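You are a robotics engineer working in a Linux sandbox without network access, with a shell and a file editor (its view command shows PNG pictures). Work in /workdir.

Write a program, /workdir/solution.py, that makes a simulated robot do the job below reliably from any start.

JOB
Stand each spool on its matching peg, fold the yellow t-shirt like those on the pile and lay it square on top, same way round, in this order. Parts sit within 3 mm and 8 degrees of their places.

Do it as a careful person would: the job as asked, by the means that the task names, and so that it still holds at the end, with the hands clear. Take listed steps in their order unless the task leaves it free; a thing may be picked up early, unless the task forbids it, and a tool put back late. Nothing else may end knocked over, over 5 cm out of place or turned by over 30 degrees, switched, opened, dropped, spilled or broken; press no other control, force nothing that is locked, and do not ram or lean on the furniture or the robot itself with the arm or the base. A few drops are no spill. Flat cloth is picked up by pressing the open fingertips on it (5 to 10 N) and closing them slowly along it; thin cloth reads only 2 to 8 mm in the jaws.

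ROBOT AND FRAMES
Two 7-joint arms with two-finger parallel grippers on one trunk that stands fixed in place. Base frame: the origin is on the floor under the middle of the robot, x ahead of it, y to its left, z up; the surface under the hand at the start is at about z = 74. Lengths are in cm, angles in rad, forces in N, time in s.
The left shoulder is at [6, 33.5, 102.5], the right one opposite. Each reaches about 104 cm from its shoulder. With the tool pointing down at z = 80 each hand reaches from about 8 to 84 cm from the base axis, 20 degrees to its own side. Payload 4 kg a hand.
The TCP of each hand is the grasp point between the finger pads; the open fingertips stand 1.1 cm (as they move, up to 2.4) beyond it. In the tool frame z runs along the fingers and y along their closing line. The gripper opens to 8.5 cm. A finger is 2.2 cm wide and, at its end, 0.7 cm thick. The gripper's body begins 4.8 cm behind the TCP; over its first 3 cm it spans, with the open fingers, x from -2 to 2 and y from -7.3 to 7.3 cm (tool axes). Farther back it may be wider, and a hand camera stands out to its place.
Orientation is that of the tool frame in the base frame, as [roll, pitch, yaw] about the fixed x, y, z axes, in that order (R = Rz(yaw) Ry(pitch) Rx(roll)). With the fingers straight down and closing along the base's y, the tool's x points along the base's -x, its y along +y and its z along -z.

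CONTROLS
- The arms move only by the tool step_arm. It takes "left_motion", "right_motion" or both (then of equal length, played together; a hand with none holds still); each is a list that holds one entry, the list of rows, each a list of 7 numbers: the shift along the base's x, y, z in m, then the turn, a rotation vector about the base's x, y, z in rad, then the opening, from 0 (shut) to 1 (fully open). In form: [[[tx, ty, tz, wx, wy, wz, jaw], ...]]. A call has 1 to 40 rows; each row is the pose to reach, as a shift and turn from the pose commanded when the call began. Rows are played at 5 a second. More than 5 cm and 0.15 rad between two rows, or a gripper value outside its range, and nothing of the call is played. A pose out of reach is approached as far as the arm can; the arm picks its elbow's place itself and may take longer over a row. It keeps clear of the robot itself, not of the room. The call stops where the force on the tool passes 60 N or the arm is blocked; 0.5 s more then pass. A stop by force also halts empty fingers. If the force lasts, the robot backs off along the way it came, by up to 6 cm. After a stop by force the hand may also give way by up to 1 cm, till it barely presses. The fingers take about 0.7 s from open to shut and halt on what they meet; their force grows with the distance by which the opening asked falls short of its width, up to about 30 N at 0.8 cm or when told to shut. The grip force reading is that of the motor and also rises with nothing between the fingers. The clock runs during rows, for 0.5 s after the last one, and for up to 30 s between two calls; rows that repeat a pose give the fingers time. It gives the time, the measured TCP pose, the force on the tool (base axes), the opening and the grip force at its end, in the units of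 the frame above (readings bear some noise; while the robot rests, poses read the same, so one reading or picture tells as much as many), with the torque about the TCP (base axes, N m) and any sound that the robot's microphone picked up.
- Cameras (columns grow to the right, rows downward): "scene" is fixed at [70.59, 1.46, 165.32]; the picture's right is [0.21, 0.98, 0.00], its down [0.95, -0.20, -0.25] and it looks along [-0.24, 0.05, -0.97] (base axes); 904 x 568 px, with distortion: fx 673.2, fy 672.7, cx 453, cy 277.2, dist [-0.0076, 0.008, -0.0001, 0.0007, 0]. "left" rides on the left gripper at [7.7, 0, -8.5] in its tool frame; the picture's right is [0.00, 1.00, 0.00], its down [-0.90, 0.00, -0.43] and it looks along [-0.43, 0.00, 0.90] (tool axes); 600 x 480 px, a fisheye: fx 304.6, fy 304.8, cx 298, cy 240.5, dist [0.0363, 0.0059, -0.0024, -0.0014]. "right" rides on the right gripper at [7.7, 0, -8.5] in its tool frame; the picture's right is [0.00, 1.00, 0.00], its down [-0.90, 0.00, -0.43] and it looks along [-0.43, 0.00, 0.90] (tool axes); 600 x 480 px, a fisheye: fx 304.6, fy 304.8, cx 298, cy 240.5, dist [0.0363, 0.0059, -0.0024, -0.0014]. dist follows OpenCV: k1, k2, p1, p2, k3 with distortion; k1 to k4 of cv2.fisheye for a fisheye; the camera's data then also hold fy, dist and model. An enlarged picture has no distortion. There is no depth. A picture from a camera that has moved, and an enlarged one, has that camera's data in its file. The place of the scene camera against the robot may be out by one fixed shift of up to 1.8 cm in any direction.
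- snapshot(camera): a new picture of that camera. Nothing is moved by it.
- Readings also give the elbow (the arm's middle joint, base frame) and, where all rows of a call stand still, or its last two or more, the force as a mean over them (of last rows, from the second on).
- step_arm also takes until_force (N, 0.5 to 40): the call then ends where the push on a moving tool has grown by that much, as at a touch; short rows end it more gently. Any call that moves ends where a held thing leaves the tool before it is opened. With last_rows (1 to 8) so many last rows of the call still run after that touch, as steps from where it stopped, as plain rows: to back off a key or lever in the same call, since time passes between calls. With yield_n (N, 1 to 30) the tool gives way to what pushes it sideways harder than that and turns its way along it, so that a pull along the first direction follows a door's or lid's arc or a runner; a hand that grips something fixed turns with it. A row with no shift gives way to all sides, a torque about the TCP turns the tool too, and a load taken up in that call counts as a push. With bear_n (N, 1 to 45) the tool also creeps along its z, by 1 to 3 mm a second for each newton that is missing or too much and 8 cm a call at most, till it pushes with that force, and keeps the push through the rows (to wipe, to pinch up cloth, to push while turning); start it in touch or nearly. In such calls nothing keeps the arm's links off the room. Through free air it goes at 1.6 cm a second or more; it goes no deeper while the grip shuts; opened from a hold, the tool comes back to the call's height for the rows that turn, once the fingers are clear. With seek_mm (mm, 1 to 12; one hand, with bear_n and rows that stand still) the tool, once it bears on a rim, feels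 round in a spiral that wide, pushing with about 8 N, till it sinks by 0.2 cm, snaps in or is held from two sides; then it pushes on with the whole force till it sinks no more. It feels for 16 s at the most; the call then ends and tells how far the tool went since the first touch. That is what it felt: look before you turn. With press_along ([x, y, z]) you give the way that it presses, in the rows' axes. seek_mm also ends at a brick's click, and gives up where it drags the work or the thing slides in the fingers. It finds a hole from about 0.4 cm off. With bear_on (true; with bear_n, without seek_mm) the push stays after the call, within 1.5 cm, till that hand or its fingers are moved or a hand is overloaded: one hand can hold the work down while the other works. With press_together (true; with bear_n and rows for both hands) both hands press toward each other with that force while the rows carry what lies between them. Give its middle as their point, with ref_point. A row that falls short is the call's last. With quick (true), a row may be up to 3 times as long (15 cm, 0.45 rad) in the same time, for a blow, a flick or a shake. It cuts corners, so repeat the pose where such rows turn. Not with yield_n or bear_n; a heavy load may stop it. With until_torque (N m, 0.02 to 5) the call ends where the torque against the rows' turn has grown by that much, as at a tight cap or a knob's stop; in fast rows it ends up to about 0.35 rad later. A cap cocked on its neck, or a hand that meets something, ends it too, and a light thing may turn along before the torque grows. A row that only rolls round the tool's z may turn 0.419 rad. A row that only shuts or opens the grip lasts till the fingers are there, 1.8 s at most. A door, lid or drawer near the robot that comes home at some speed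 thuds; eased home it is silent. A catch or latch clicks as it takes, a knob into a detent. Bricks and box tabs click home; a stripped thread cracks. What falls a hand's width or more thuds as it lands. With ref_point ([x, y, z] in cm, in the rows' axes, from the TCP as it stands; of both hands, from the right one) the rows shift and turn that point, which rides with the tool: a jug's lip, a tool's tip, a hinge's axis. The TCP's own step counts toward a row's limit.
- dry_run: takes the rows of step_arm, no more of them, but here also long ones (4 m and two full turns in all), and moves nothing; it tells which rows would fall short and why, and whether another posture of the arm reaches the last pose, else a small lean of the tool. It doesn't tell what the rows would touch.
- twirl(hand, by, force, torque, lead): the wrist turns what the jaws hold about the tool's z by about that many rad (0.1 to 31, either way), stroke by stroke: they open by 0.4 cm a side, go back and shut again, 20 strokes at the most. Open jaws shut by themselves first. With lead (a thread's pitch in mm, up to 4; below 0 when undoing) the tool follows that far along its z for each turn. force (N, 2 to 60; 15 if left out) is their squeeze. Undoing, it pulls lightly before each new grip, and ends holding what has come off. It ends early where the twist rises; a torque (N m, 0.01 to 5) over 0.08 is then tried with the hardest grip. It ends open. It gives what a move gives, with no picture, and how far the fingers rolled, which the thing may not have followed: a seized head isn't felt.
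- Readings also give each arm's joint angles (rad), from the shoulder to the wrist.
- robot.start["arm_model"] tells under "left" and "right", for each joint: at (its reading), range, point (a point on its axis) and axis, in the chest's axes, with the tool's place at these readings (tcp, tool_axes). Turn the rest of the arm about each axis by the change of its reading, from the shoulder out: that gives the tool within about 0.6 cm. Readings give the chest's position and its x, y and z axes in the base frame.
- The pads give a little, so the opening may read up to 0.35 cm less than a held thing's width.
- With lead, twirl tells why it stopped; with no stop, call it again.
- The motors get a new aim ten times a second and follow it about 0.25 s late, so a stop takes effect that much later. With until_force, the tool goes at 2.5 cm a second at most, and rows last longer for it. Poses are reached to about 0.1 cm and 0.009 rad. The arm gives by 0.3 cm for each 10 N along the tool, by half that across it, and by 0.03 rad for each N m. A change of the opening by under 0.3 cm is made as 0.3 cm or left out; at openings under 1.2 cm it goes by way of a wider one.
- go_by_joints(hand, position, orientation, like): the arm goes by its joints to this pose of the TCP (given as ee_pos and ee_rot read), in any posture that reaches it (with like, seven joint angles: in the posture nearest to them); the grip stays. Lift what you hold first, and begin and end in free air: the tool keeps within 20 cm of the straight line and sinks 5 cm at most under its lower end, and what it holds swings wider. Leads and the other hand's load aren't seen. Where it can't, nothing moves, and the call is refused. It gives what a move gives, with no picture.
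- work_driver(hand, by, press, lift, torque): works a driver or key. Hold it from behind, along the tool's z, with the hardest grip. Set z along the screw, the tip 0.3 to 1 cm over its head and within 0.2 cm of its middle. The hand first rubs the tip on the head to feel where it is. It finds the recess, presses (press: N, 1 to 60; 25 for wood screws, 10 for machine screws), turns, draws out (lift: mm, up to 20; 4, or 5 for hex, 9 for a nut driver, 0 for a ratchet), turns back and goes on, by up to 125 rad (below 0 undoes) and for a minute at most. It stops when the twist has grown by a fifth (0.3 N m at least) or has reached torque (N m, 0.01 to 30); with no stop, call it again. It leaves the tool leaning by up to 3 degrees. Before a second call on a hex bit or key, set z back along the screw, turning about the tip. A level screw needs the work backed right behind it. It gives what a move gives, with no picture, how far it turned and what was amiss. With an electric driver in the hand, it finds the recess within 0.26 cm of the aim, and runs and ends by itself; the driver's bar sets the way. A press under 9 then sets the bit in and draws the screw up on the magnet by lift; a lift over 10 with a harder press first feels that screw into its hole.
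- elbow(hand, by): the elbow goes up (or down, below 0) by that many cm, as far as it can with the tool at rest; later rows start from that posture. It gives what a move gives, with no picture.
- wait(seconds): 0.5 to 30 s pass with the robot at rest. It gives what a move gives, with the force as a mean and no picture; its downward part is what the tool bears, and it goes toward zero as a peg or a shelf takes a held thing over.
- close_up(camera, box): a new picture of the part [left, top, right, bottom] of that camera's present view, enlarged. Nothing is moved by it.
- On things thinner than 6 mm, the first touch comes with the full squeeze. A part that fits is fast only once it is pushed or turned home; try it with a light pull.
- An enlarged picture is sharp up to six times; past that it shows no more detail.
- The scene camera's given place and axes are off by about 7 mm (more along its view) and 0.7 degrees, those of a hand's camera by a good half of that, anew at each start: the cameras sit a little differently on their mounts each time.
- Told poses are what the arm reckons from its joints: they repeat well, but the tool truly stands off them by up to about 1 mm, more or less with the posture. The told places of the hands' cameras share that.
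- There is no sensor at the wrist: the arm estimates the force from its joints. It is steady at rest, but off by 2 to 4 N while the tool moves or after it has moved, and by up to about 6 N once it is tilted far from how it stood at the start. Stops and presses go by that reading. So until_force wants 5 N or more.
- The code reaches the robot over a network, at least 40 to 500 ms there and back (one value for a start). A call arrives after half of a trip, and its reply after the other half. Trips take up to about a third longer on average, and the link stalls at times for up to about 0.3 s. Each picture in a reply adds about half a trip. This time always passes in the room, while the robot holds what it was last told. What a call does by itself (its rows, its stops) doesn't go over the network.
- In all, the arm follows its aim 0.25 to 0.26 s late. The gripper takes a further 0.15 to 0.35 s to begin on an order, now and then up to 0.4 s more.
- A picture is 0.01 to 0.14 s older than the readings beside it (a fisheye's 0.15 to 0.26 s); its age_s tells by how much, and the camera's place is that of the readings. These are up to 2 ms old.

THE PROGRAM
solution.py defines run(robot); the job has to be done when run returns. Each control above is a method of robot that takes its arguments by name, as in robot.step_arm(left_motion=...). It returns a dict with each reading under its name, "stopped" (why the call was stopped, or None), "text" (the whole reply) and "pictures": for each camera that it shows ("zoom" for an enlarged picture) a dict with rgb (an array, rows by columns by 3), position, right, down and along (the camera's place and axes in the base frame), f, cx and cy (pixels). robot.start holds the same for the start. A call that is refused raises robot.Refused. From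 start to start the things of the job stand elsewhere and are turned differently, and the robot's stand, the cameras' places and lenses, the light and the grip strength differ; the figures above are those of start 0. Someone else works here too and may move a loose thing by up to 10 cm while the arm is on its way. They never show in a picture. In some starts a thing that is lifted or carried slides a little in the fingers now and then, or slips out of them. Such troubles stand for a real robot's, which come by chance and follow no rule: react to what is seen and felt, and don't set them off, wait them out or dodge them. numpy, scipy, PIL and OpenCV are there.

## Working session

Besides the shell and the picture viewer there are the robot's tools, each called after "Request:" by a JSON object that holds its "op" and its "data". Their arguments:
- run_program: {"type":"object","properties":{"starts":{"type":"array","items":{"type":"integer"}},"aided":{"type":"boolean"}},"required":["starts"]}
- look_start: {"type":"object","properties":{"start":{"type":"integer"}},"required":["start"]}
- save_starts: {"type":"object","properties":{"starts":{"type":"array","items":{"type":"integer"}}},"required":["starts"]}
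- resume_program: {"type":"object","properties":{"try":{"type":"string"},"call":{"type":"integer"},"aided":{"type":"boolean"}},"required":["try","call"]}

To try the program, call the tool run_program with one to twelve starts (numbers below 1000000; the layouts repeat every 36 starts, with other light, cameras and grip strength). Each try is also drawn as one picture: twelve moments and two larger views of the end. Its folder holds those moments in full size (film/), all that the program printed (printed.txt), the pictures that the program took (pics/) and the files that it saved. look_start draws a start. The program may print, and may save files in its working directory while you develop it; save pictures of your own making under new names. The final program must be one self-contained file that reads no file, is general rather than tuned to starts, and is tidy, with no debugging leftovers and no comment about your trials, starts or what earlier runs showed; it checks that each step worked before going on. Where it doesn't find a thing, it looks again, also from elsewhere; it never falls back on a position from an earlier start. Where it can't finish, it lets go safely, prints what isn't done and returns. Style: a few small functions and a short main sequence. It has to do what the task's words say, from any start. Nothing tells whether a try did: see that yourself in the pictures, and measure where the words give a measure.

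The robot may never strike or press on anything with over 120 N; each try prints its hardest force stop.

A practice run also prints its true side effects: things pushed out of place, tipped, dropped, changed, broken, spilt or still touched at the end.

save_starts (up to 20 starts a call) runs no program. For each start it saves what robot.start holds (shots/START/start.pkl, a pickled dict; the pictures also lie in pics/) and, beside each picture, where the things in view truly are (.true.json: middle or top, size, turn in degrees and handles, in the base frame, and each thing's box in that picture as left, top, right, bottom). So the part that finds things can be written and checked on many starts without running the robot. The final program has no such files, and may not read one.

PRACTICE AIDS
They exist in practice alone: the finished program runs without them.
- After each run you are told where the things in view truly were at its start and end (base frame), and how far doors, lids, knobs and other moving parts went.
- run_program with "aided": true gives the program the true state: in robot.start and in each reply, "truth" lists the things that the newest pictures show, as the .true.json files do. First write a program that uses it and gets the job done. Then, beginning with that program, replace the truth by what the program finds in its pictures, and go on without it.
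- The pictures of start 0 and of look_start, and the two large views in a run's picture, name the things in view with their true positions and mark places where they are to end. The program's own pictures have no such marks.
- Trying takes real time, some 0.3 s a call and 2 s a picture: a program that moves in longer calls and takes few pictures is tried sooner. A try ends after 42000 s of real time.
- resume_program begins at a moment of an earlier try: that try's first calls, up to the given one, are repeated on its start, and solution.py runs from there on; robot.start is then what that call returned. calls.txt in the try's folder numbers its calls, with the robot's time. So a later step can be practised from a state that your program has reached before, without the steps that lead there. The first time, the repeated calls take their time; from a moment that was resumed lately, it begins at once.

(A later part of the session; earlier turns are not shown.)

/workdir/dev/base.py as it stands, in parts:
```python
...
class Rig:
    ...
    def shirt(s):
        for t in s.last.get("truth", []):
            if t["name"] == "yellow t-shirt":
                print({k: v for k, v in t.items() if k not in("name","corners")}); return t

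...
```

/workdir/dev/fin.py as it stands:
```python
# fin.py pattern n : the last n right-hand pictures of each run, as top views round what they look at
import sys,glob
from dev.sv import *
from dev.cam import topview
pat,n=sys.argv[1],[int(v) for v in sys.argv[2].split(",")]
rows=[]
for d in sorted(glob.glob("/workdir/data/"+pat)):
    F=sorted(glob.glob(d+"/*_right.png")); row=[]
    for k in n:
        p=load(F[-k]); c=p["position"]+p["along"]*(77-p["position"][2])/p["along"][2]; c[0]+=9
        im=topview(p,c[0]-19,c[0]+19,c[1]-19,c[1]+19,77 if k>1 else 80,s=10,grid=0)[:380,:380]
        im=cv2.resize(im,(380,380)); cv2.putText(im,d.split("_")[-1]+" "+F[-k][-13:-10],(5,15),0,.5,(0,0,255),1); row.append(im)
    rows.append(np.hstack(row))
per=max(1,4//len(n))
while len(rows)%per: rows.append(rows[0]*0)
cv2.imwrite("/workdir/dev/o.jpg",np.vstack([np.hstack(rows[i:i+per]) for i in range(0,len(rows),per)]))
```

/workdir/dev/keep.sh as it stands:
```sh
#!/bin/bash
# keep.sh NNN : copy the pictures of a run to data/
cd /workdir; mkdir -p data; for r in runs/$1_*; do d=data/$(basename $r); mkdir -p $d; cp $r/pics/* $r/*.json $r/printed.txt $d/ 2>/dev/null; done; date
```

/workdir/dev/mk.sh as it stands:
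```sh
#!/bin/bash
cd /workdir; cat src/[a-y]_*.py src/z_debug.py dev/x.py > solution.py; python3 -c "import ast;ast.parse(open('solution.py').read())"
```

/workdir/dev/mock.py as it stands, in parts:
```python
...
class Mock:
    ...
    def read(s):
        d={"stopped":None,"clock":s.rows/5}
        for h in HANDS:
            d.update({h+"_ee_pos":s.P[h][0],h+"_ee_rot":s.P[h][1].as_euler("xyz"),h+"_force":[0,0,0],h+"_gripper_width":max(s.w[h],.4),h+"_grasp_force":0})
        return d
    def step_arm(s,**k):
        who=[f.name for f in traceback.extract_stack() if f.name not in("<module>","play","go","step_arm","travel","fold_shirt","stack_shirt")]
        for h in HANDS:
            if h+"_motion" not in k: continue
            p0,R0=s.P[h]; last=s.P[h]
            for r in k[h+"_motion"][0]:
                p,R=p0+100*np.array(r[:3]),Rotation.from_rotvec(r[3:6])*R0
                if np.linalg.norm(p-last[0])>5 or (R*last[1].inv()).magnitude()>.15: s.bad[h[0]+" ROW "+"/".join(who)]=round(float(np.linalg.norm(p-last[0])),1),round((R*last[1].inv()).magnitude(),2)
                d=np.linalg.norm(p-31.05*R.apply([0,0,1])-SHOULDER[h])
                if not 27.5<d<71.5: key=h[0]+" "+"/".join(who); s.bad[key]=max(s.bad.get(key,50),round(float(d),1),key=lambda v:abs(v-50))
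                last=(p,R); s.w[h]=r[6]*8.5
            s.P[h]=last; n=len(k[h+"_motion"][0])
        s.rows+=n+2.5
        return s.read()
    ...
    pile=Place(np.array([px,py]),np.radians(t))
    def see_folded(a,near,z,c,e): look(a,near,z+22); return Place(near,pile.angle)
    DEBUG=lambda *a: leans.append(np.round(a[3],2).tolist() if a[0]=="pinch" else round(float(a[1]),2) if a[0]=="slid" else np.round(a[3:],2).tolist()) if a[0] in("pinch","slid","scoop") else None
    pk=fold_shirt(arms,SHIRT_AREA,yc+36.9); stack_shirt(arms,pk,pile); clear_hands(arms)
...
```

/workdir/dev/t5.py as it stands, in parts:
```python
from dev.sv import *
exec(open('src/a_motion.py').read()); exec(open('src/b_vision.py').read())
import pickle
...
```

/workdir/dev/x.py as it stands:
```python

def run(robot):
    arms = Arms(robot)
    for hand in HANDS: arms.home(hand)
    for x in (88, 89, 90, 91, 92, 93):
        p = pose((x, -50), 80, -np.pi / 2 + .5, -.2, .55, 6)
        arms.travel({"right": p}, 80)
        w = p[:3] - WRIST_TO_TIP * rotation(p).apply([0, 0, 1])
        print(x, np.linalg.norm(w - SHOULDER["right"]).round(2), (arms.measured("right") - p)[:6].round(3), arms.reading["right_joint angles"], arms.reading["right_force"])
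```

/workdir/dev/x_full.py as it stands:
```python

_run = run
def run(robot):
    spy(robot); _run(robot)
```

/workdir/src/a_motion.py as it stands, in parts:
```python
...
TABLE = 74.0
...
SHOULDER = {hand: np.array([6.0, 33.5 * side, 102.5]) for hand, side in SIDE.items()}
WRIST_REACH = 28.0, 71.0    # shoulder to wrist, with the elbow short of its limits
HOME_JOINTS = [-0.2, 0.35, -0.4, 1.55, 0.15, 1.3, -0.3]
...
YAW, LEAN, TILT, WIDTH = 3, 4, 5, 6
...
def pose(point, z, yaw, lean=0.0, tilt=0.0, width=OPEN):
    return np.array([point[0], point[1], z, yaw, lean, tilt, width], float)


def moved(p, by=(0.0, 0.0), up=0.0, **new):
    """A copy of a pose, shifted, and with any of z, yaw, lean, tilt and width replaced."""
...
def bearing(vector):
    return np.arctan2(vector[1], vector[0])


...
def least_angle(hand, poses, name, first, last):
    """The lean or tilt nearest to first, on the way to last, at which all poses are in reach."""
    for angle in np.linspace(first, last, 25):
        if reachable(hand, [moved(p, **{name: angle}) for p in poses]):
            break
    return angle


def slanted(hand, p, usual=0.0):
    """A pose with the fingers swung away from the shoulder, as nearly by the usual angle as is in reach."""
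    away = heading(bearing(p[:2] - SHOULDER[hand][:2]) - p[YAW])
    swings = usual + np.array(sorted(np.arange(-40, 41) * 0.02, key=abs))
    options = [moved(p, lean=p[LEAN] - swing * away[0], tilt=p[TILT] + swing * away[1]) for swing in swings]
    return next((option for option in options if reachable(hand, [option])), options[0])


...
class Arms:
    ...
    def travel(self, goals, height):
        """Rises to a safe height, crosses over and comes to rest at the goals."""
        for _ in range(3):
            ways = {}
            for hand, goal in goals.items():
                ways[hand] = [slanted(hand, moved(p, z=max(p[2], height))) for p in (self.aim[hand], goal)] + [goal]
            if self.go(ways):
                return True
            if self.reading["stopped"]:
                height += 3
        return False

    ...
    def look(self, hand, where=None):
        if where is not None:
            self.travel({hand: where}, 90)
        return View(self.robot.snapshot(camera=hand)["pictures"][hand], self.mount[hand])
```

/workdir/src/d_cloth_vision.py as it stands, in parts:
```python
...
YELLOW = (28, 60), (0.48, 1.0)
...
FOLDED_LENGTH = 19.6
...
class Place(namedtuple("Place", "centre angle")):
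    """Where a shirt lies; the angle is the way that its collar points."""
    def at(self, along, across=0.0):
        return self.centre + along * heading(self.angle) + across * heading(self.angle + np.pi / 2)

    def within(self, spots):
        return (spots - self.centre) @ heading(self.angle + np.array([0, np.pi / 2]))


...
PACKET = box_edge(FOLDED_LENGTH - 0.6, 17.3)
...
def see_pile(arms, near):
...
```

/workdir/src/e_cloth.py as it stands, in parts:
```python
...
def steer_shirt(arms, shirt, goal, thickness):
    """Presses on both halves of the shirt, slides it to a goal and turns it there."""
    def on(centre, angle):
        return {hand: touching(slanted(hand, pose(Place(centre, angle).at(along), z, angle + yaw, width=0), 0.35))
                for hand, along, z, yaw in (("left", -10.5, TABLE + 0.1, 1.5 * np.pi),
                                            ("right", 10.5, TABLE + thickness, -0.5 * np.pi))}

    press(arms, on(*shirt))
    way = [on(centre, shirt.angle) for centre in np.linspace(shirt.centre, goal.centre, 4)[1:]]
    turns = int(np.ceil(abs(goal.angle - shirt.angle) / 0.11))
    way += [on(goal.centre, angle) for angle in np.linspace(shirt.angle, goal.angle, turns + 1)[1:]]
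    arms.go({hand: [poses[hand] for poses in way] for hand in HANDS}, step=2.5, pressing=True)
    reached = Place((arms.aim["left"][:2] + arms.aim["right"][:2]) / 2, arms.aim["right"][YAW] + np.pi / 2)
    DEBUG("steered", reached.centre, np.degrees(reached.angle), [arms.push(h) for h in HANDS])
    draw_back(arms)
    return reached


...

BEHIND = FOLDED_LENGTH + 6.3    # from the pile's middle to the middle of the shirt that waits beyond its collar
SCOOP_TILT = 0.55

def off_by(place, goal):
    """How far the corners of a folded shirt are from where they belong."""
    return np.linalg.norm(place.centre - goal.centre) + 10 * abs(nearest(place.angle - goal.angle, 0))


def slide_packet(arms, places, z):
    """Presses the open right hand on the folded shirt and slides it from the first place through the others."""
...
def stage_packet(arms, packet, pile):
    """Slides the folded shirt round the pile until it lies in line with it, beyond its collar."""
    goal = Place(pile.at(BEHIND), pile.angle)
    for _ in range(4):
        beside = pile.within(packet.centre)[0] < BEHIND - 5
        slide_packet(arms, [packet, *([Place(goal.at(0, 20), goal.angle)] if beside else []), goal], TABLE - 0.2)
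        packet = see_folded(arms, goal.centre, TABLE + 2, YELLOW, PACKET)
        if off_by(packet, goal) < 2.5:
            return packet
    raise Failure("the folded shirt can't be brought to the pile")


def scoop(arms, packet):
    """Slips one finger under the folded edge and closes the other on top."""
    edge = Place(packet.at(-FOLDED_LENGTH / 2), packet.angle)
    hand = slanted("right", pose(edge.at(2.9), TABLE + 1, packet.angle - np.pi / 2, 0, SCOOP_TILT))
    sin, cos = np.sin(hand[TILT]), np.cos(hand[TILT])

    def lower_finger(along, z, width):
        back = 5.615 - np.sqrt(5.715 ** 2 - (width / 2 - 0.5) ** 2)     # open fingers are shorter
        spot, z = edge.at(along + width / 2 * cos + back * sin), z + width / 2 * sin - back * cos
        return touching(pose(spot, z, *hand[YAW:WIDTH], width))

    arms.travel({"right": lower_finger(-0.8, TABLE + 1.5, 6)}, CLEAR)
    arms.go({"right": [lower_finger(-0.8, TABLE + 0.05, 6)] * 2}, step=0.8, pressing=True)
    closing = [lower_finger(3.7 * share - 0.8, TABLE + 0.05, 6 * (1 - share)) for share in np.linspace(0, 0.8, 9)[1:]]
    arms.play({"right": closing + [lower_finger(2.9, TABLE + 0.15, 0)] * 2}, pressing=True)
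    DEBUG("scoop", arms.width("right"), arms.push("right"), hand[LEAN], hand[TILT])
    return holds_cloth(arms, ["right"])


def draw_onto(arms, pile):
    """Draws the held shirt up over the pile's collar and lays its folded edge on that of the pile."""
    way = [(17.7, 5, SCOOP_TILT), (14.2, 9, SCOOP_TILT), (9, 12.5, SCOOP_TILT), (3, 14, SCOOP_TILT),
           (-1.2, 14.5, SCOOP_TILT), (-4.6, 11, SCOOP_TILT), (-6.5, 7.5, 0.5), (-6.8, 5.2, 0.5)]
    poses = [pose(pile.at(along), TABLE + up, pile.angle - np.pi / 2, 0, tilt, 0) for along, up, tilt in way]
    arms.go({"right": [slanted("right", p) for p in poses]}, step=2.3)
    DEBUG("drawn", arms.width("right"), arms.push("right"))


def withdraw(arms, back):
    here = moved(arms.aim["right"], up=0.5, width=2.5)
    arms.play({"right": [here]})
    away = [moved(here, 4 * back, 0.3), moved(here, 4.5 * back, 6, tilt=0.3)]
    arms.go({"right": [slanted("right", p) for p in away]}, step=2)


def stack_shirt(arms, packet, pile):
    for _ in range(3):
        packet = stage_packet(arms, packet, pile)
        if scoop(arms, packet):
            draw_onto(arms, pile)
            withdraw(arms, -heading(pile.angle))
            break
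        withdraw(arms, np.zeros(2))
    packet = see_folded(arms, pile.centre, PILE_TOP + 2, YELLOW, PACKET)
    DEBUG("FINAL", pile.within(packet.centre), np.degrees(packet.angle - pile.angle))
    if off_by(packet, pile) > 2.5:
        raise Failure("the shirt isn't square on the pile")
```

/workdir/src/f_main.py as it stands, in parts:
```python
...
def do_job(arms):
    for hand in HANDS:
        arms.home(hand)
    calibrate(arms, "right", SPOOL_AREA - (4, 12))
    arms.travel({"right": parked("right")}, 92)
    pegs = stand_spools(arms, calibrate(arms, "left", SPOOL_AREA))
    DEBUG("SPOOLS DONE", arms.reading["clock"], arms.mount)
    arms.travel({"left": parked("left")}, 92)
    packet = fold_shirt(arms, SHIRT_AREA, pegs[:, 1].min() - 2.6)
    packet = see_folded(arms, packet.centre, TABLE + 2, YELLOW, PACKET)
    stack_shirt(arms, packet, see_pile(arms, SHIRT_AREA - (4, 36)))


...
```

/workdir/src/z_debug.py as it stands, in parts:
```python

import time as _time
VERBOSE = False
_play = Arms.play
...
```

View /workdir/dev/o.jpg

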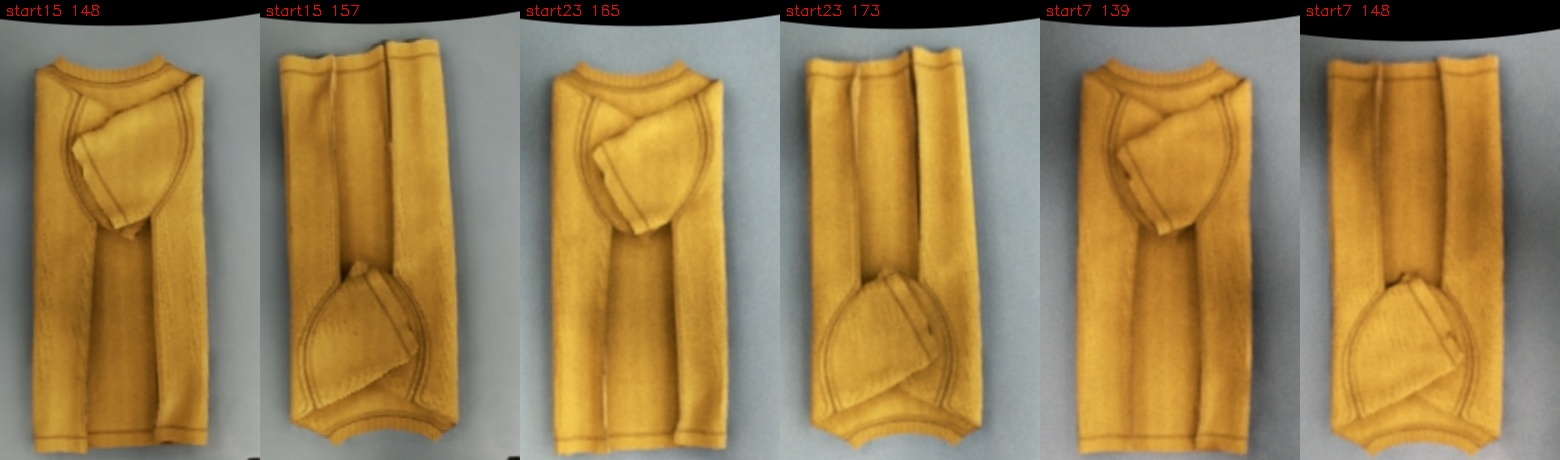

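Request:
{"op": "run_program", "data": {"starts": [23], "aided": true}}

```text
start 23: the program ran to its end; ended at 26 s after 8 calls; force stops 0; side effects: none; picture: runs/029_start23/film.png
truly, at the start (base frame, cm): red spool middle [58.6, -4.8, 76.0], turned 122.0 degrees; white spool middle [55.9, 5.2, 76.0], turned -102.0 degrees; blue spool middle [60.2, 21.8, 76.0], turned -160.0 degrees; orange spool middle [71.5, 3.3, 76.0], turned -176.0 degrees; green spool middle [62.5, 1.6, 76.0], turned 98.0 degrees; yellow t-shirt middle [72.5, -25.0, 74.2], its own corners (two of the hem, then the upper outer ends) [[52.0, -40.1, 74.2], [52.0, -9.9, 74.3], [82.6, -2.0, 74.3], [82.6, -48.0, 74.3]], the middle of its top edge [90.5, -25.0, 74.2], 100% lying open; spool holder middle [69.0, 14.5, 76.3], turned 0.0 degrees
truly, at the end (base frame, cm): red spool middle [58.6, -4.8, 76.0], turned 122.0 degrees; white spool middle [55.9, 5.2, 76.0], turned -102.0 degrees; blue spool middle [60.2, 21.8, 76.0], turned -160.0 degrees; orange spool middle [71.5, 3.3, 76.0], turned -176.0 degrees; green spool middle [62.5, 1.6, 76.0], turned 98.0 degrees; yellow t-shirt middle [72.5, -25.0, 74.2], its own corners (two of the hem, then the upper outer ends) [[52.0, -40.1, 74.2], [52.0, -9.9, 74.3], [82.6, -2.0, 74.3], [82.6, -48.0, 74.3]], the middle of its top edge [90.5, -25.0, 74.2], 100% lying open; folded blue t-shirt middle [75.4, -62.1, 75.0], turned -61.0 degrees; folded green t-shirt middle [75.3, -62.7, 77.0], turned -58.0 degrees
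88 67.21 [-0.047 -0.024 -0.011 -0.003 -0.001  0.002] [-0.613, 1.354, -1.129, 0.812, 1.051, 0.833, 2.035] [-0.7, 0.0, -0.3]
89 68.16 [-0.014  0.039  0.031 -0.003 -0.001  0.004] [-0.583, 1.37, -1.134, 0.745, 1.038, 0.857, 2.07] [-0.4, -0.5, 0.1]
90 69.12 [-0.054  0.039  0.011 -0.003 -0.001  0.004] [-0.552, 1.388, -1.143, 0.674, 1.026, 0.88, 2.108] [-0.4, 1.0, -0.1]
91 70.07 [ 0.036  0.099  0.011 -0.003 -0.001  0.004] [-0.515, 1.407, -1.152, 0.586, 1.012, 0.909, 2.152] [0.0, 1.9, -0.1]
92 71.03 [ 0.055  0.086 -0.035  0.001  0.003 -0.   ] [-0.468, 1.431, -1.166, 0.475, 0.995, 0.953, 2.213] [-1.1, 0.2, 0.1]
93 71.99 [-0.018  0.039 -0.03   0.001  0.002  0.004] [-0.426, 1.452, -1.176, 0.37, 0.977, 0.984, 2.272] [-0.1, 0.5, -1.0]
```

```bash
cd /workdir; python3 - <<'E'
def sub(f,a,b):
    s=open(f).read(); assert s.count(a)==1,(f,a,s.count(a)); open(f,'w').write(s.replace(a,b))
sub('src/a_motion.py','28.0, 71.0','28.0, 71.8')
f='src/e_cloth.py'
sub(f,'''    turns = int(np.ceil(abs(goal.angle - shirt.angle) / 0.11))
    way += [on(goal.centre, angle) for angle in np.linspace(shirt.angle, goal.angle, turns + 1)[1:]]
''','''    beyond = goal.angle + 0.035 * (goal.angle - shirt.angle)    # turning back straightens the trailing ends
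    angles = np.linspace(shirt.angle, beyond, 2 + int(abs(beyond - shirt.angle) / 0.11))[1:]
    way += [on(goal.centre, angle) for angle in (*angles, beyond, goal.angle)]
''')
sub(f,'''BEHIND = FOLDED_LENGTH + 6.3    # from the pile's middle to the middle of the shirt that waits beyond its collar
''','''GAP = 8.5               # room for the hand between the pile and the shirt that waits beyond its collar
''')
sub(f,'''    goal = Place(pile.at(BEHIND), pile.angle)
    for _ in range(4):
        beside = pile.within(packet.centre)[0] < BEHIND - 5
        slide_packet(arms, [packet, *([Place(goal.at(0, 20), goal.angle)] if beside else []), goal], TABLE - 0.2)
        packet = see_folded(arms, goal.centre, TABLE + 2, YELLOW, PACKET)
        if off_by(packet, goal) < 2.5:
            return packet
''','''    for _ in range(5):
        goal = Place(pile.at(FOLDED_LENGTH + GAP), pile.angle)
        if off_by(packet, goal) < 2:
            return packet, pile
        detour = [Place(goal.at(0, 20), goal.angle)] if goal.within(packet.centre)[1] > 20 else []
        slide_packet(arms, [packet, *detour, goal], TABLE - 0.2)
        pile = see_pile(arms, pile.centre)
        packet = see_folded(arms, goal.centre, TABLE + 2, YELLOW, PACKET)
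''')
sub(f,'''    hand = slanted("right", pose(edge.at(2.9), TABLE + 1, packet.angle - np.pi / 2, 0, SCOOP_TILT))
''','''    hand = pose(edge.at(2.9), TABLE + 1, packet.angle - np.pi / 2, 0, SCOOP_TILT)
    outward = -0.35 * np.cos(bearing(hand[:2] - SHOULDER["right"][:2]) - hand[YAW])
    hand = slanted("right", moved(hand, lean=least_angle("right", [hand], "lean", 0, outward)))
''')
sub(f,'''    way = [(17.7, 5, SCOOP_TILT), (14.2, 9, SCOOP_TILT), (9, 12.5, SCOOP_TILT), (3, 14, SCOOP_TILT),''',
'''    way = [(19.5, 5, SCOOP_TILT), (15.7, 9, SCOOP_TILT), (9.5, 12.5, SCOOP_TILT), (3, 14, SCOOP_TILT),''')
sub(f,'''        packet = stage_packet(arms, packet, pile)
''','''        packet, pile = stage_packet(arms, packet, pile)
''')
sub(f,'''        withdraw(arms, np.zeros(2))
''','''        withdraw(arms, np.zeros(2))
        packet = see_folded(arms, packet.centre, TABLE + 2, YELLOW, PACKET)
''')
f='src/z_debug.py'
s=open(f).read()
s=s.replace("import time as _time\n","import time as _time, builtins as _b\n_LOG = open('log.txt', 'w')\n_print = lambda *a, **k: _b.print(*a, file=_LOG, flush=True)\n")
head,tail=s.split("VERBOSE = False")
tail=tail.replace("print(","_print(")
open(f,'w').write(head+"VERBOSE = False"+tail)
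sub('src/f_main.py','arms.reading["clock"], arms.mount)','arms.reading["clock"], arms.mount["left"] * 100, arms.mount["right"] * 100)')
E
sed -i 's/\$r\/printed.txt/$r\/*.txt/' dev/keep.sh
python3 - <<'E'
s=open('/workdir/dev/mock.py').read()
s=s.replace("return Place(near,pile.angle)","return Place(near,pile.angle)\n    see_pile=lambda a,near: (look(a,near,99),pile)[1]").replace("27.5<d<71.5","27.5<d<72.6")
open('/workdir/dev/mock.py','w').write(s)
E
dev/py dev/mock.py 2>&1 | grep -v '{}$' | cut -c1-300; cp dev/x_full.py dev/x.py; dev/mk.sh
```

```text
0 (52.0, -15.0, 72.7, -51.3, 5.0) 134s [[0.5, 0.57], [0.53, 0.3], [-0.35, -0.35], 0.72, [-0.09, 0.55]] {'r scoop': 76.1}
5 (52.0, -25.0, 68.2, -60.7, 4.0) 152s [[0.5, 0.39], [0.35, 0.32], [-0.35, -0.35], 0.63, [0.0, 0.55]] {'r scoop': 73.8}
15 (47.0, -30.0, 66.7, -67.9, -23.0) 153s [[0.5, 0.3], [0.48, 0.3], [-0.35, -0.35], 0.85, [-0.04, 0.61]] {'r scoop': 73.9}
16 (52.0, -25.0, 67.6, -62.8, -6.0) 152s [[0.5, 0.39], [0.35, 0.32], [-0.35, -0.35], 0.68, [0.0, 0.55]] {'r scoop': 74.0}
18 (47.0, -20.0, 71.5, -57.2, 5.0) 149s [[0.5, 0.32], [0.3, 0.3], [-0.35, -0.35], 0.72, [-0.12, 0.57]] {'r scoop': 76.0}
19 (47.0, -25.0, 68.8, -61.5, -23.0) 151s [[0.5, 0.3], [0.3, 0.3], [-0.35, -0.35], 0.85, [-0.01, 0.59]] {'r scoop': 73.8}
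23 (52.0, -25.0, 75.3, -62.7, 32.0) 153s [[0.5, 0.39], [0.35, 0.32], [-0.35, -0.35], 0.67, [-0.26, 0.56]] {'r scoop': 77.2}
25 (47.0, -30.0, 63.7, -66.8, -14.0) 153s [[0.5, 0.3], [0.48, 0.3], [-0.35, -0.35], 0.65, [0.0, 0.55]] {'r scoop': 72.8}
32 (47.0, -25.0, 69.1, -63.5, 14.0) 151s [[0.5, 0.3], [0.3, 0.3], [-0.35, -0.35], 0.63, [-0.06, 0.55]] {'r scoop': 74.4}
33 (52.0, -10.0, None, None, None) 131s [[0.5, 0.71], [0.3, 0.35], [-0.35, -0.35], 0.5, [0.0, 0.55]] {'r scoop': 72.8}
```

```bash
cd /workdir; cat > dev/sub.py <<'E'
def sub(f,a,b):
    f='/workdir/src/'+f if '/' not in f else f
    s=open(f).read(); assert s.count(a)==1,(f,a,s.count(a)); open(f,'w').write(s.replace(a,b))
E
python3 - <<'E'
from dev.sub import sub
sub('a_motion.py','''                ways[hand] = [slanted(hand, moved(p, z=max(p[2], height))) for p in (self.aim[hand], goal)] + [goal]
''','''                raised = [moved(p, z=max(p[2], height)) for p in (self.aim[hand], goal)]
                ways[hand] = [slanted(hand, p) for p in np.linspace(*raised, 5)] + [goal]
''')
sub('e_cloth.py','''[Place(goal.at(0, 20), goal.angle)] if''','''[Place(pile.at(FOLDED_LENGTH + 3, 20), pile.angle)] if''')
E
dev/py dev/mock.py 2>&1 | grep -E '^(15|19) |: ' | cut -c1-300; dev/mk.sh
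```

```text
15 (47.0, -30.0, 66.7, -67.9, -23.0) 159s [[0.5, 0.3], [0.48, 0.3], [-0.35, -0.35], 0.8, [-0.04, 0.61]] {}
19 (47.0, -25.0, 68.8, -61.5, -23.0) 158s [[0.5, 0.3], [0.3, 0.3], [-0.35, -0.35], 0.75, [-0.01, 0.59]] {}
```

Request:
{"op": "run_program", "data": {"starts": [131,108,120,141,117,133]}}

```text
start 131: the program ran to its end; ended at 178 s after 96 calls; force stops 0; side effects: none; picture: runs/030_start131/film.png
truly, at the start (base frame, cm): red spool middle [58.6, -4.8, 76.0], turned 122.0 degrees; white spool middle [55.9, 5.2, 76.0], turned -102.0 degrees; blue spool middle [60.2, 21.8, 76.0], turned -160.0 degrees; orange spool middle [71.5, 3.3, 76.0], turned -176.0 degrees; green spool middle [62.5, 1.6, 76.0], turned 98.0 degrees; yellow t-shirt middle [72.5, -25.0, 74.2], its own corners (two of the hem, then the upper outer ends) [[52.0, -40.1, 74.2], [52.0, -9.9, 74.3], [82.6, -2.0, 74.3], [82.6, -48.0, 74.3]], the middle of its top edge [90.5, -25.0, 74.2], 100% lying open; spool holder middle [69.0, 14.5, 76.3], turned 0.0 degrees
truly, at the end (base frame, cm): red spool middle [59.8, 14.5, 77.6], turned 157.0 degrees; white spool middle [64.4, 14.4, 77.6], turned -72.0 degrees; blue spool middle [63.9, 23.3, 75.4], turned 92.0 degrees; orange spool middle [73.6, 14.6, 77.6], turned -151.0 degrees; green spool middle [78.3, 14.6, 77.6], turned 127.0 degrees; yellow t-shirt middle [72.5, -25.0, 74.2], its own corners (two of the hem, then the upper outer ends) [[52.0, -40.1, 74.2], [52.0, -9.9, 74.3], [82.6, -2.0, 74.3], [82.6, -48.0, 74.3]], the middle of its top edge [90.5, -25.0, 74.2], 100% lying open
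Not finished: not all spools are on their pegs.

start 108: the program ran to its end; ended at 355 s after 155 calls; force stops 0; side effects: none; picture: runs/030_start108/film.png
truly, at the start (base frame, cm): red spool middle [53.3, 16.1, 76.0], turned 106.0 degrees; white spool middle [67.8, 2.9, 76.0], turned -94.0 degrees; blue spool middle [76.2, 17.1, 76.0], turned -178.0 degrees; orange spool middle [67.3, 8.1, 76.0], turned -53.0 degrees; green spool middle [58.4, 5.3, 76.0], turned -78.0 degrees; yellow t-shirt middle [72.5, -15.0, 74.2], its own corners (two of the hem, then the upper outer ends) [[52.0, -30.1, 74.2], [52.0, 0.1, 74.3], [82.6, 8.0, 74.3], [82.6, -38.0, 74.3]], the middle of its top edge [90.5, -15.0, 74.2], 100% lying open; spool holder middle [69.0, 24.5, 76.3], turned 0.0 degrees
truly, at the end (base frame, cm): red spool middle [59.7, 24.5, 77.6], turned 126.0 degrees; white spool middle [64.3, 24.5, 77.6], turned -73.0 degrees; blue spool middle [68.9, 24.5, 77.6], turned -142.0 degrees; orange spool middle [73.5, 24.6, 77.6], turned 1.0 degrees; green spool middle [78.2, 24.6, 77.6], turned -49.0 degrees; yellow t-shirt middle [72.4, -50.9, 79.4], its own corners (two of the hem, then the upper outer ends) [[79.6, -46.5, 79.2], [80.7, -52.9, 79.6], [74.9, -46.7, 80.5], [72.9, -45.0, 78.9]], the middle of its top edge [82.0, -50.5, 78.2], 26% lying open; folded green t-shirt middle [72.7, -51.3, 77.0], turned -85.0 degrees; folded blue t-shirt middle [73.2, -50.7, 75.0], turned -88.0 degrees; spool holder middle [68.9, 24.5, 76.3], turned 0.0 degrees
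Done: the spools are on their pegs and the folded shirt is on the pile.

start 120: the program ran to its end; ended at 345 s after 160 calls; force stops 0; side effects: none; picture: runs/030_start120/film.png
truly, at the start (base frame, cm): red spool middle [46.4, 20.3, 76.0], turned 172.0 degrees; white spool middle [57.9, 1.4, 76.0], turned 90.0 degrees; blue spool middle [66.2, 0.5, 76.0], turned 104.0 degrees; orange spool middle [51.4, 0.3, 76.0], turned 6.0 degrees; green spool middle [65.3, 8.7, 76.0], turned -45.0 degrees; yellow t-shirt middle [67.5, -20.0, 74.2], its own corners (two of the hem, then the upper outer ends) [[47.0, -35.1, 74.2], [47.0, -4.9, 74.3], [77.6, 3.0, 74.3], [77.6, -43.0, 74.3]], the middle of its top edge [85.5, -20.0, 74.2], 100% lying open; spool holder middle [64.0, 19.5, 76.3], turned 0.0 degrees
truly, at the end (base frame, cm): red spool middle [54.8, 19.5, 77.6], turned -170.0 degrees; white spool middle [59.4, 19.5, 77.6], turned 122.0 degrees; blue spool middle [63.9, 19.5, 77.6], turned 133.0 degrees; orange spool middle [68.5, 19.4, 77.6], turned 34.0 degrees; green spool middle [73.1, 19.4, 77.6], turned -23.0 degrees; yellow t-shirt middle [68.3, -57.3, 79.3], its own corners (two of the hem, then the upper outer ends) [[72.1, -48.3, 79.1], [77.6, -55.2, 79.0], [67.8, -52.2, 80.0], [64.2, -50.4, 78.6]], the middle of its top edge [75.9, -51.2, 78.5], 28% lying open; folded green t-shirt middle [68.5, -57.7, 77.0], turned -52.0 degrees; folded blue t-shirt middle [68.4, -57.6, 75.0], turned -54.0 degrees; spool holder middle [64.0, 19.5, 76.3], turned 0.0 degrees
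Done: the spools are on their pegs and the folded shirt is on the pile.

start 141: the program ran to its end; ended at 518 s after 268 calls; force stops 0; side effects: none; picture: runs/030_start141/film.png
truly, at the start (base frame, cm): red spool middle [70.5, 7.6, 76.0], turned -43.0 degrees; white spool middle [60.4, 9.4, 76.0], turned -3.0 degrees; blue spool middle [55.8, 21.7, 76.0], turned -106.0 degrees; orange spool middle [53.8, 8.3, 76.0], turned -97.0 degrees; green spool middle [73.0, 16.3, 76.0], turned -74.0 degrees; yellow t-shirt middle [72.5, -10.0, 74.2], its own corners (two of the hem, then the upper outer ends) [[52.0, -25.1, 74.2], [52.0, 5.1, 74.3], [82.6, 13.0, 74.3], [82.6, -33.0, 74.3]], the middle of its top edge [90.5, -10.0, 74.2], 100% lying open; spool holder middle [69.0, 29.5, 76.3], turned 0.0 degrees
truly, at the end (base frame, cm): red spool middle [60.3, 29.5, 77.6], turned -38.0 degrees; white spool middle [64.9, 29.4, 77.6], turned 35.0 degrees; blue spool middle [69.4, 29.3, 77.6], turned -143.0 degrees; orange spool middle [74.0, 29.3, 77.6], turned -70.0 degrees; green spool middle [78.6, 29.3, 77.6], turned -60.0 degrees; yellow t-shirt middle [73.1, -46.4, 79.3], its own corners (two of the hem, then the upper outer ends) [[81.2, -42.3, 79.1], [81.0, -49.7, 78.9], [76.7, -42.8, 80.3], [74.0, -39.5, 78.9]], the middle of its top edge [82.9, -47.6, 78.2], 27% lying open; folded green t-shirt middle [73.5, -46.6, 77.0], turned -90.0 degrees; spool holder middle [69.4, 29.4, 76.3], turned 0.0 degrees; folded blue t-shirt middle [74.1, -46.1, 75.0], turned -93.0 degrees
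Done: the spools are on their pegs and the folded shirt is on the pile.

start 117: the program ran to its end; ended at 339 s after 155 calls; force stops 0; side effects: none; picture: runs/030_start117/film.png
truly, at the start (base frame, cm): red spool middle [60.2, 20.0, 76.0], turned -47.0 degrees; white spool middle [67.5, 16.1, 76.0], turned -125.0 degrees; blue spool middle [52.6, 21.6, 76.0], turned -113.0 degrees; orange spool middle [70.3, 21.6, 76.0], turned 89.0 degrees; green spool middle [48.2, 15.5, 76.0], turned 17.0 degrees; yellow t-shirt middle [67.5, -10.0, 74.2], its own corners (two of the hem, then the upper outer ends) [[47.0, -25.0, 74.2], [47.0, 5.1, 74.3], [77.6, 13.1, 74.3], [77.6, -33.0, 74.3]], the middle of its top edge [85.5, -10.0, 74.2], 100% lying open; spool holder middle [64.0, 29.5, 76.3], turned 0.0 degrees
truly, at the end (base frame, cm): red spool middle [54.7, 29.5, 77.6], turned -35.0 degrees; white spool middle [59.4, 29.6, 77.6], turned -108.0 degrees; blue spool middle [64.0, 29.6, 77.6], turned -99.0 degrees; orange spool middle [68.6, 29.6, 77.6], turned 73.0 degrees; green spool middle [73.2, 29.6, 77.6], turned 38.0 degrees; yellow t-shirt middle [57.9, -45.2, 79.4], its own corners (two of the hem, then the upper outer ends) [[66.8, -41.7, 79.0], [65.9, -49.5, 79.8], [62.3, -42.6, 79.9], [59.9, -36.0, 79.2]], the middle of its top edge [66.8, -48.4, 79.4], 27% lying open; folded green t-shirt middle [57.7, -45.1, 77.0], turned -97.0 degrees; folded blue t-shirt middle [58.2, -44.7, 75.0], turned -100.0 degrees; spool holder middle [64.0, 29.6, 76.3], turned 0.0 degrees
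Done: the spools are on their pegs and the folded shirt is on the pile.

start 133: the program ran to its end; ended at 355 s after 162 calls; force stops 0; side effects: none; picture: runs/030_start133/film.png
truly, at the start (base frame, cm): red spool middle [49.3, 3.2, 76.0], turned -29.0 degrees; white spool middle [52.7, 16.3, 76.0], turned -103.0 degrees; blue spool middle [53.1, -4.5, 76.0], turned 25.0 degrees; orange spool middle [61.3, 0.7, 76.0], turned 83.0 degrees; green spool middle [47.1, -12.1, 76.0], turned 5.0 degrees; yellow t-shirt middle [67.5, -30.0, 74.2], its own corners (two of the hem, then the upper outer ends) [[47.0, -45.0, 74.2], [47.0, -14.9, 74.3], [77.6, -6.9, 74.3], [77.6, -53.0, 74.3]], the middle of its top edge [85.5, -30.0, 74.2], 100% lying open; spool holder middle [64.0, 9.5, 76.3], turned 0.0 degrees
truly, at the end (base frame, cm): red spool middle [54.7, 9.5, 77.6], turned 1.0 degrees; white spool middle [59.3, 9.5, 77.6], turned -72.0 degrees; blue spool middle [63.9, 9.5, 77.6], turned 65.0 degrees; orange spool middle [68.5, 9.5, 77.6], turned 109.0 degrees; green spool middle [73.1, 9.5, 77.6], turned 53.0 degrees; yellow t-shirt middle [64.5, -66.3, 79.4], its own corners (two of the hem, then the upper outer ends) [[73.3, -63.9, 79.2], [71.9, -70.6, 78.9], [68.2, -62.8, 80.2], [67.0, -58.6, 79.2]], the middle of its top edge [74.0, -68.5, 78.3], 27% lying open; folded green t-shirt middle [63.7, -66.8, 77.0], turned -104.0 degrees; folded blue t-shirt middle [64.1, -66.5, 75.0], turned -107.0 degrees
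Done: the spools are on their pegs and the folded shirt is on the pile.
```

```bash
cd /workdir; dev/keep.sh 030; cat > dev/log.sh <<'E'
#!/bin/bash
cd /workdir; for r in data/$1_*; do echo == $r; grep -vE '^(match|pick|hole off|seat|steered|SPOOLS|slid)' $r/log.txt | sed -E 's/ extent.*//' | awk '/^shirt 0/&&!s{s=1;next}{print}' | cut -c1-${2:-150} | tr -d ',' ; echo "seats: $(grep -c ^seat $r/log.txt) picks: $(grep -c ^pick $r/log.txt)"; done
E
chmod +x dev/log.sh; dev/log.sh 030; dev/py dev/fin.py '030_*' 2,1
```

```text
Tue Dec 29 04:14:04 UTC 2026
== data/030_start108
shirt 0 [72.04 -14.99] 0.21 [0.73 9.46 13.8 14.55]
pinch [0.4 0.4] [5.2 2.6] [0.5 0.57]
shirt 1 [72.08 -14.97] -1.07 [7.54 1.12 9.56 10.94]
pinch [0.4 0.35] [1.9 5.1] [0.48 0.3]
shirt 2 [71.88 -15.27] 0.79 [11.44 7.94 1.09 10.61]
shirt 2 [72.36 -4.33] -176.81 [11.75 8.0 1.13 10.84]
pinch [0.48 0.45] [4.9 5.4] [-0.35 -0.35]
shirt 3 [64.08 -4.12] 3.52 [12.59 11.71 8.85 1.07]
folded [64.05 -4.17] 3.72 misfit 1.43 print [-2.0 -0.24]
folded [71.63 -51.53] 5.49 misfit 1.8 print [-2.29 -0.06]
folded [72.37 -51.52] 5.32 misfit 1.21 print [-3.21 -0.12]
folded [72.35 -51.51] 5.53 misfit 1.16 print [-3.02 -0.12]
folded [100.02 -48.82] 9.44 misfit 1.75 print [-2.2 -0.45]
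scoop 0.4 3.5 -0.07 0.55
drawn 0.4 3.0
folded [72.83 -51.01] 6.95 misfit 1.38 print [-3.05 -0.47]
FINAL [0.53 0.44] 1.42
seats: 5 picks: 5
== data/030_start117
shirt 0 [66.91 -9.93] 0.11 [0.73 9.6 13.89 14.72]
pinch [0.36 0.41] [4.9 1.4] [0.5 0.55]
shirt 1 [67.02 -9.81] -0.93 [7.4 1.03 9.61 11.14]
pinch [0.36 0.36] [2.9 3.5] [0.3 0.3]
shirt 2 [66.8 -10.2] 0.11 [11.37 7.95 1.07 10.82]
shirt 2 [66.87 -4.75] -181.09 [11.3 7.96 1.04 10.77]
pinch [0.43 0.6] [3.9 6.8] [-0.35 -0.35]
shirt 3 [58.75 -3.71] 1.3 [12.41 11.72 8.81 1.49]
folded [58.6 -3.79] 1.89 misfit 1.97 print [-2.37 -0.44]
folded [57.47 -45.11] -6.67 misfit 1.24 print [-3.4 0.0]
folded [57.33 -45.04] -6.3 misfit 1.29 print [-3.2 -0.15]
folded [57.34 -45.01] -6.17 misfit 1.28 print [-3.2 -0.12]
folded [85.11 -47.84] -5.05 misfit 1.97 print [-2.52 -0.73]
scoop 0.41 1.9 0.0 0.55
drawn 0.41 1.3
folded [58.01 -44.79] -11.2 misfit 2.64 print [-3.2 -1.5]
FINAL [0.65 0.29] -5.04
seats: 5 picks: 5
== data/030_start120
shirt 0 [66.9 -19.83] 0.04 [0.73 9.46 13.98 14.73]
pinch [0.38 0.38] [6.2 5.5] [0.5 0.32]
shirt 1 [66.56 -19.52] -1.62 [7.35 0.97 10.03 11.0]
shirt 1 [66.93 -6.6] -0.48 [7.35 0.99 9.74 11.11]
pinch [0.28 0.38] [3.8 4.3] [0.3 0.3]
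shirt 2 [66.66 -7.07] 0.78 [11.02 7.18 0.9 10.9]
shirt 2 [66.65 -6.28] -180.16 [11.13 7.88 0.97 10.84]
pinch [0.77 0.49] [6.1 7.6] [-0.35 -0.35]
shirt 3 [58.49 -6.46] 3.25 [14.5 11.66 8.92 1.55]
folded [58.29 -6.64] 2.91 misfit 2.02 print [-2.33 0.31]
folded [68.27 -57.91] 38.79 misfit 1.2 print [-3.37 -0.36]
folded [68.3 -57.91] 38.52 misfit 1.22 print [-3.24 -0.23]
folded [89.82 -40.17] 38.26 misfit 2.05 print [-2.28 0.1]
scoop 0.38 2.2 0.0 0.55
drawn 0.35 1.9
folded [68.75 -57.11] 40.7 misfit 1.05 print [-3.43 -0.19]
FINAL [0.85 0.34] 2.17
seats: 5 picks: 5
== data/030_start131
  [ 97.0] n4 4s NOT-ARRIVED  | l [60.34 21.47 82.0 2.53 0.2 0.0 0.0] e[0.02 0.0 0.03] F0.5 w0.00 g31
   TEXT stopped in row 4 (left hand): the held thing left the tool; the commanded pose is now the measured one
FAILED 2
MISSING
  [173.0] n14 6s NOT-ARRIVED  | l [44.0 44.0 102.0 3.14 0.0 0.0 8.5] e[1.61 -3.39 0.06] F0.6 w8.47 g0
   TEXT the left upper arm leant on something up to 50 N | hardest press of base trunk or arm so far: 40 N | stops so far: 1 | stopped in row 13 (le
seats: 4 picks: 5
== data/030_start133
shirt 0 [66.96 -30.02] 0.11 [0.71 9.52 13.93 14.74]
pinch [0.42 0.34] [5.8 4.6] [0.5 0.3]
shirt 1 [66.88 -30.04] -0.98 [7.25 1.04 9.67 11.07]
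shirt 1 [66.9 -16.55] 0.1 [7.25 0.96 9.7 11.12]
pinch [0.42 0.34] [3.7 2.9] [0.48 0.3]
shirt 2 [66.75 -16.93] 1.59 [11.14 7.68 0.96 10.74]
shirt 2 [67.27 -16.41] -179.59 [11.87 7.85 1.42 10.49]
pinch [0.68 0.49] [5.0 3.7] [-0.35 -0.35]
shirt 3 [58.97 -16.63] -1.26 [12.28 11.72 8.85 1.87]
folded [58.7 -16.65] -1.28 misfit 2.19 print [-2.04 -0.12]
folded [63.47 -66.72] -12.92 misfit 1.24 print [-3.2 -0.31]
folded [63.43 -66.85] -12.98 misfit 1.14 print [-3.24 -0.14]
folded [63.38 -66.81] -12.78 misfit 1.25 print [-3.24 -0.12]
folded [90.49 -72.81] -10.33 misfit 1.74 print [-2.12 -0.12]
scoop 0.49 0.0 0.0 0.55
drawn 0.46 0.9
folded [64.7 -66.65] -6.97 misfit 1.34 print [-3.1 -0.07]
FINAL [1.25 0.45] 5.82
seats: 5 picks: 5
== data/030_start141
  [101.3] n7 6s NOT-ARRIVED  | l [56.42 21.56 82.0 2.91 0.2 0.0 0.0] e[-0.04 -0.09 0.03] F-0.2 w0.00 g33
   TEXT stopped in row 7 (left hand): the held thing left the tool; the commanded pose is now the measured one
FAILED 2
FAILED 2
FAILED 1
FAILED 1
FAILED 0
shirt 0 [71.88 -9.79] -0.04 [0.82 9.56 14.16 14.93]
  [360.8] n15 11s NOT-ARRIVED  | l [54.89 4.33 79.29 3.14 0.5 0.04 4.4] e[-0.35 1.24 7.15] F-0.4 w4.40 g0 | r [82.2 12.01 79.46 -3.14 0.74
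   TEXT 
pinch [0.41 0.36] [5.0 4.7] [0.5 0.74]
shirt 1 [71.69 -9.63] -1.64 [7.24 0.84 9.98 11.28]
pinch [0.36 0.41] [2.1 3.1] [0.3 0.35]
  [402.5] n5 2s NOT-ARRIVED  | l [51.67 -0.15 90.0 3.11 0.3 -0.04 2.0] e[3.0 -10.05 -9.25] F-0.4 w1.96 g0 | r [79.18 -13.23 90.0 -3.17 0.3
   TEXT 
  [403.2] n20 1s NOT-ARRIVED  | l [44.0 44.0 102.0 3.14 0.0 0.0 8.5] e[10.66 -54.18 -21.18] F-0.3 w1.96 g0
   TEXT 
  [404.5] n20 2s NOT-ARRIVED  | l [44.0 44.0 102.0 3.14 0.0 0.0 8.5] e[10.66 -54.18 -21.16] F-0.1 w8.52 g0
   TEXT 
  [405.2] n20 1s NOT-ARRIVED  | l [44.0 44.0 102.0 3.14 0.0 0.0 8.5] e[10.66 -54.18 -21.16] F-0.3 w8.52 g0
   TEXT 
shirt 2 [71.8 -9.75] -0.14 [12.7 7.61 3.9 13.24]
shirt 2 [72.11 -4.61] -179.18 [11.05 7.74 0.83 11.29]
pinch [0.59 0.44] [7.1 4.4] [-0.35 -0.35]
shirt 3 [63.46 -4.38] 3.3 [12.43 11.67 8.85 1.14]
folded [63.35 -4.45] 3.67 misfit 1.13 print [-2.53 -0.13]
folded [72.51 -46.6] -0.72 misfit 1.28 print [-2.54 0.03]
folded [73.08 -46.54] 0.22 misfit 1.19 print [-3.19 -0.19]
folded [73.13 -46.49] 0.28 misfit 1.16 print [-3.2 -0.19]
folded [100.95 -45.74] 1.73 misfit 1.26 print [-2.57 -0.23]
scoop 0.41 4.3 0.0 0.55
drawn 0.41 3.1
folded [73.52 -46.35] -0.01 misfit 0.91 print [-2.97 -0.61]
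FINAL [0.39 0.14] -0.29
seats: 10 picks: 10
```

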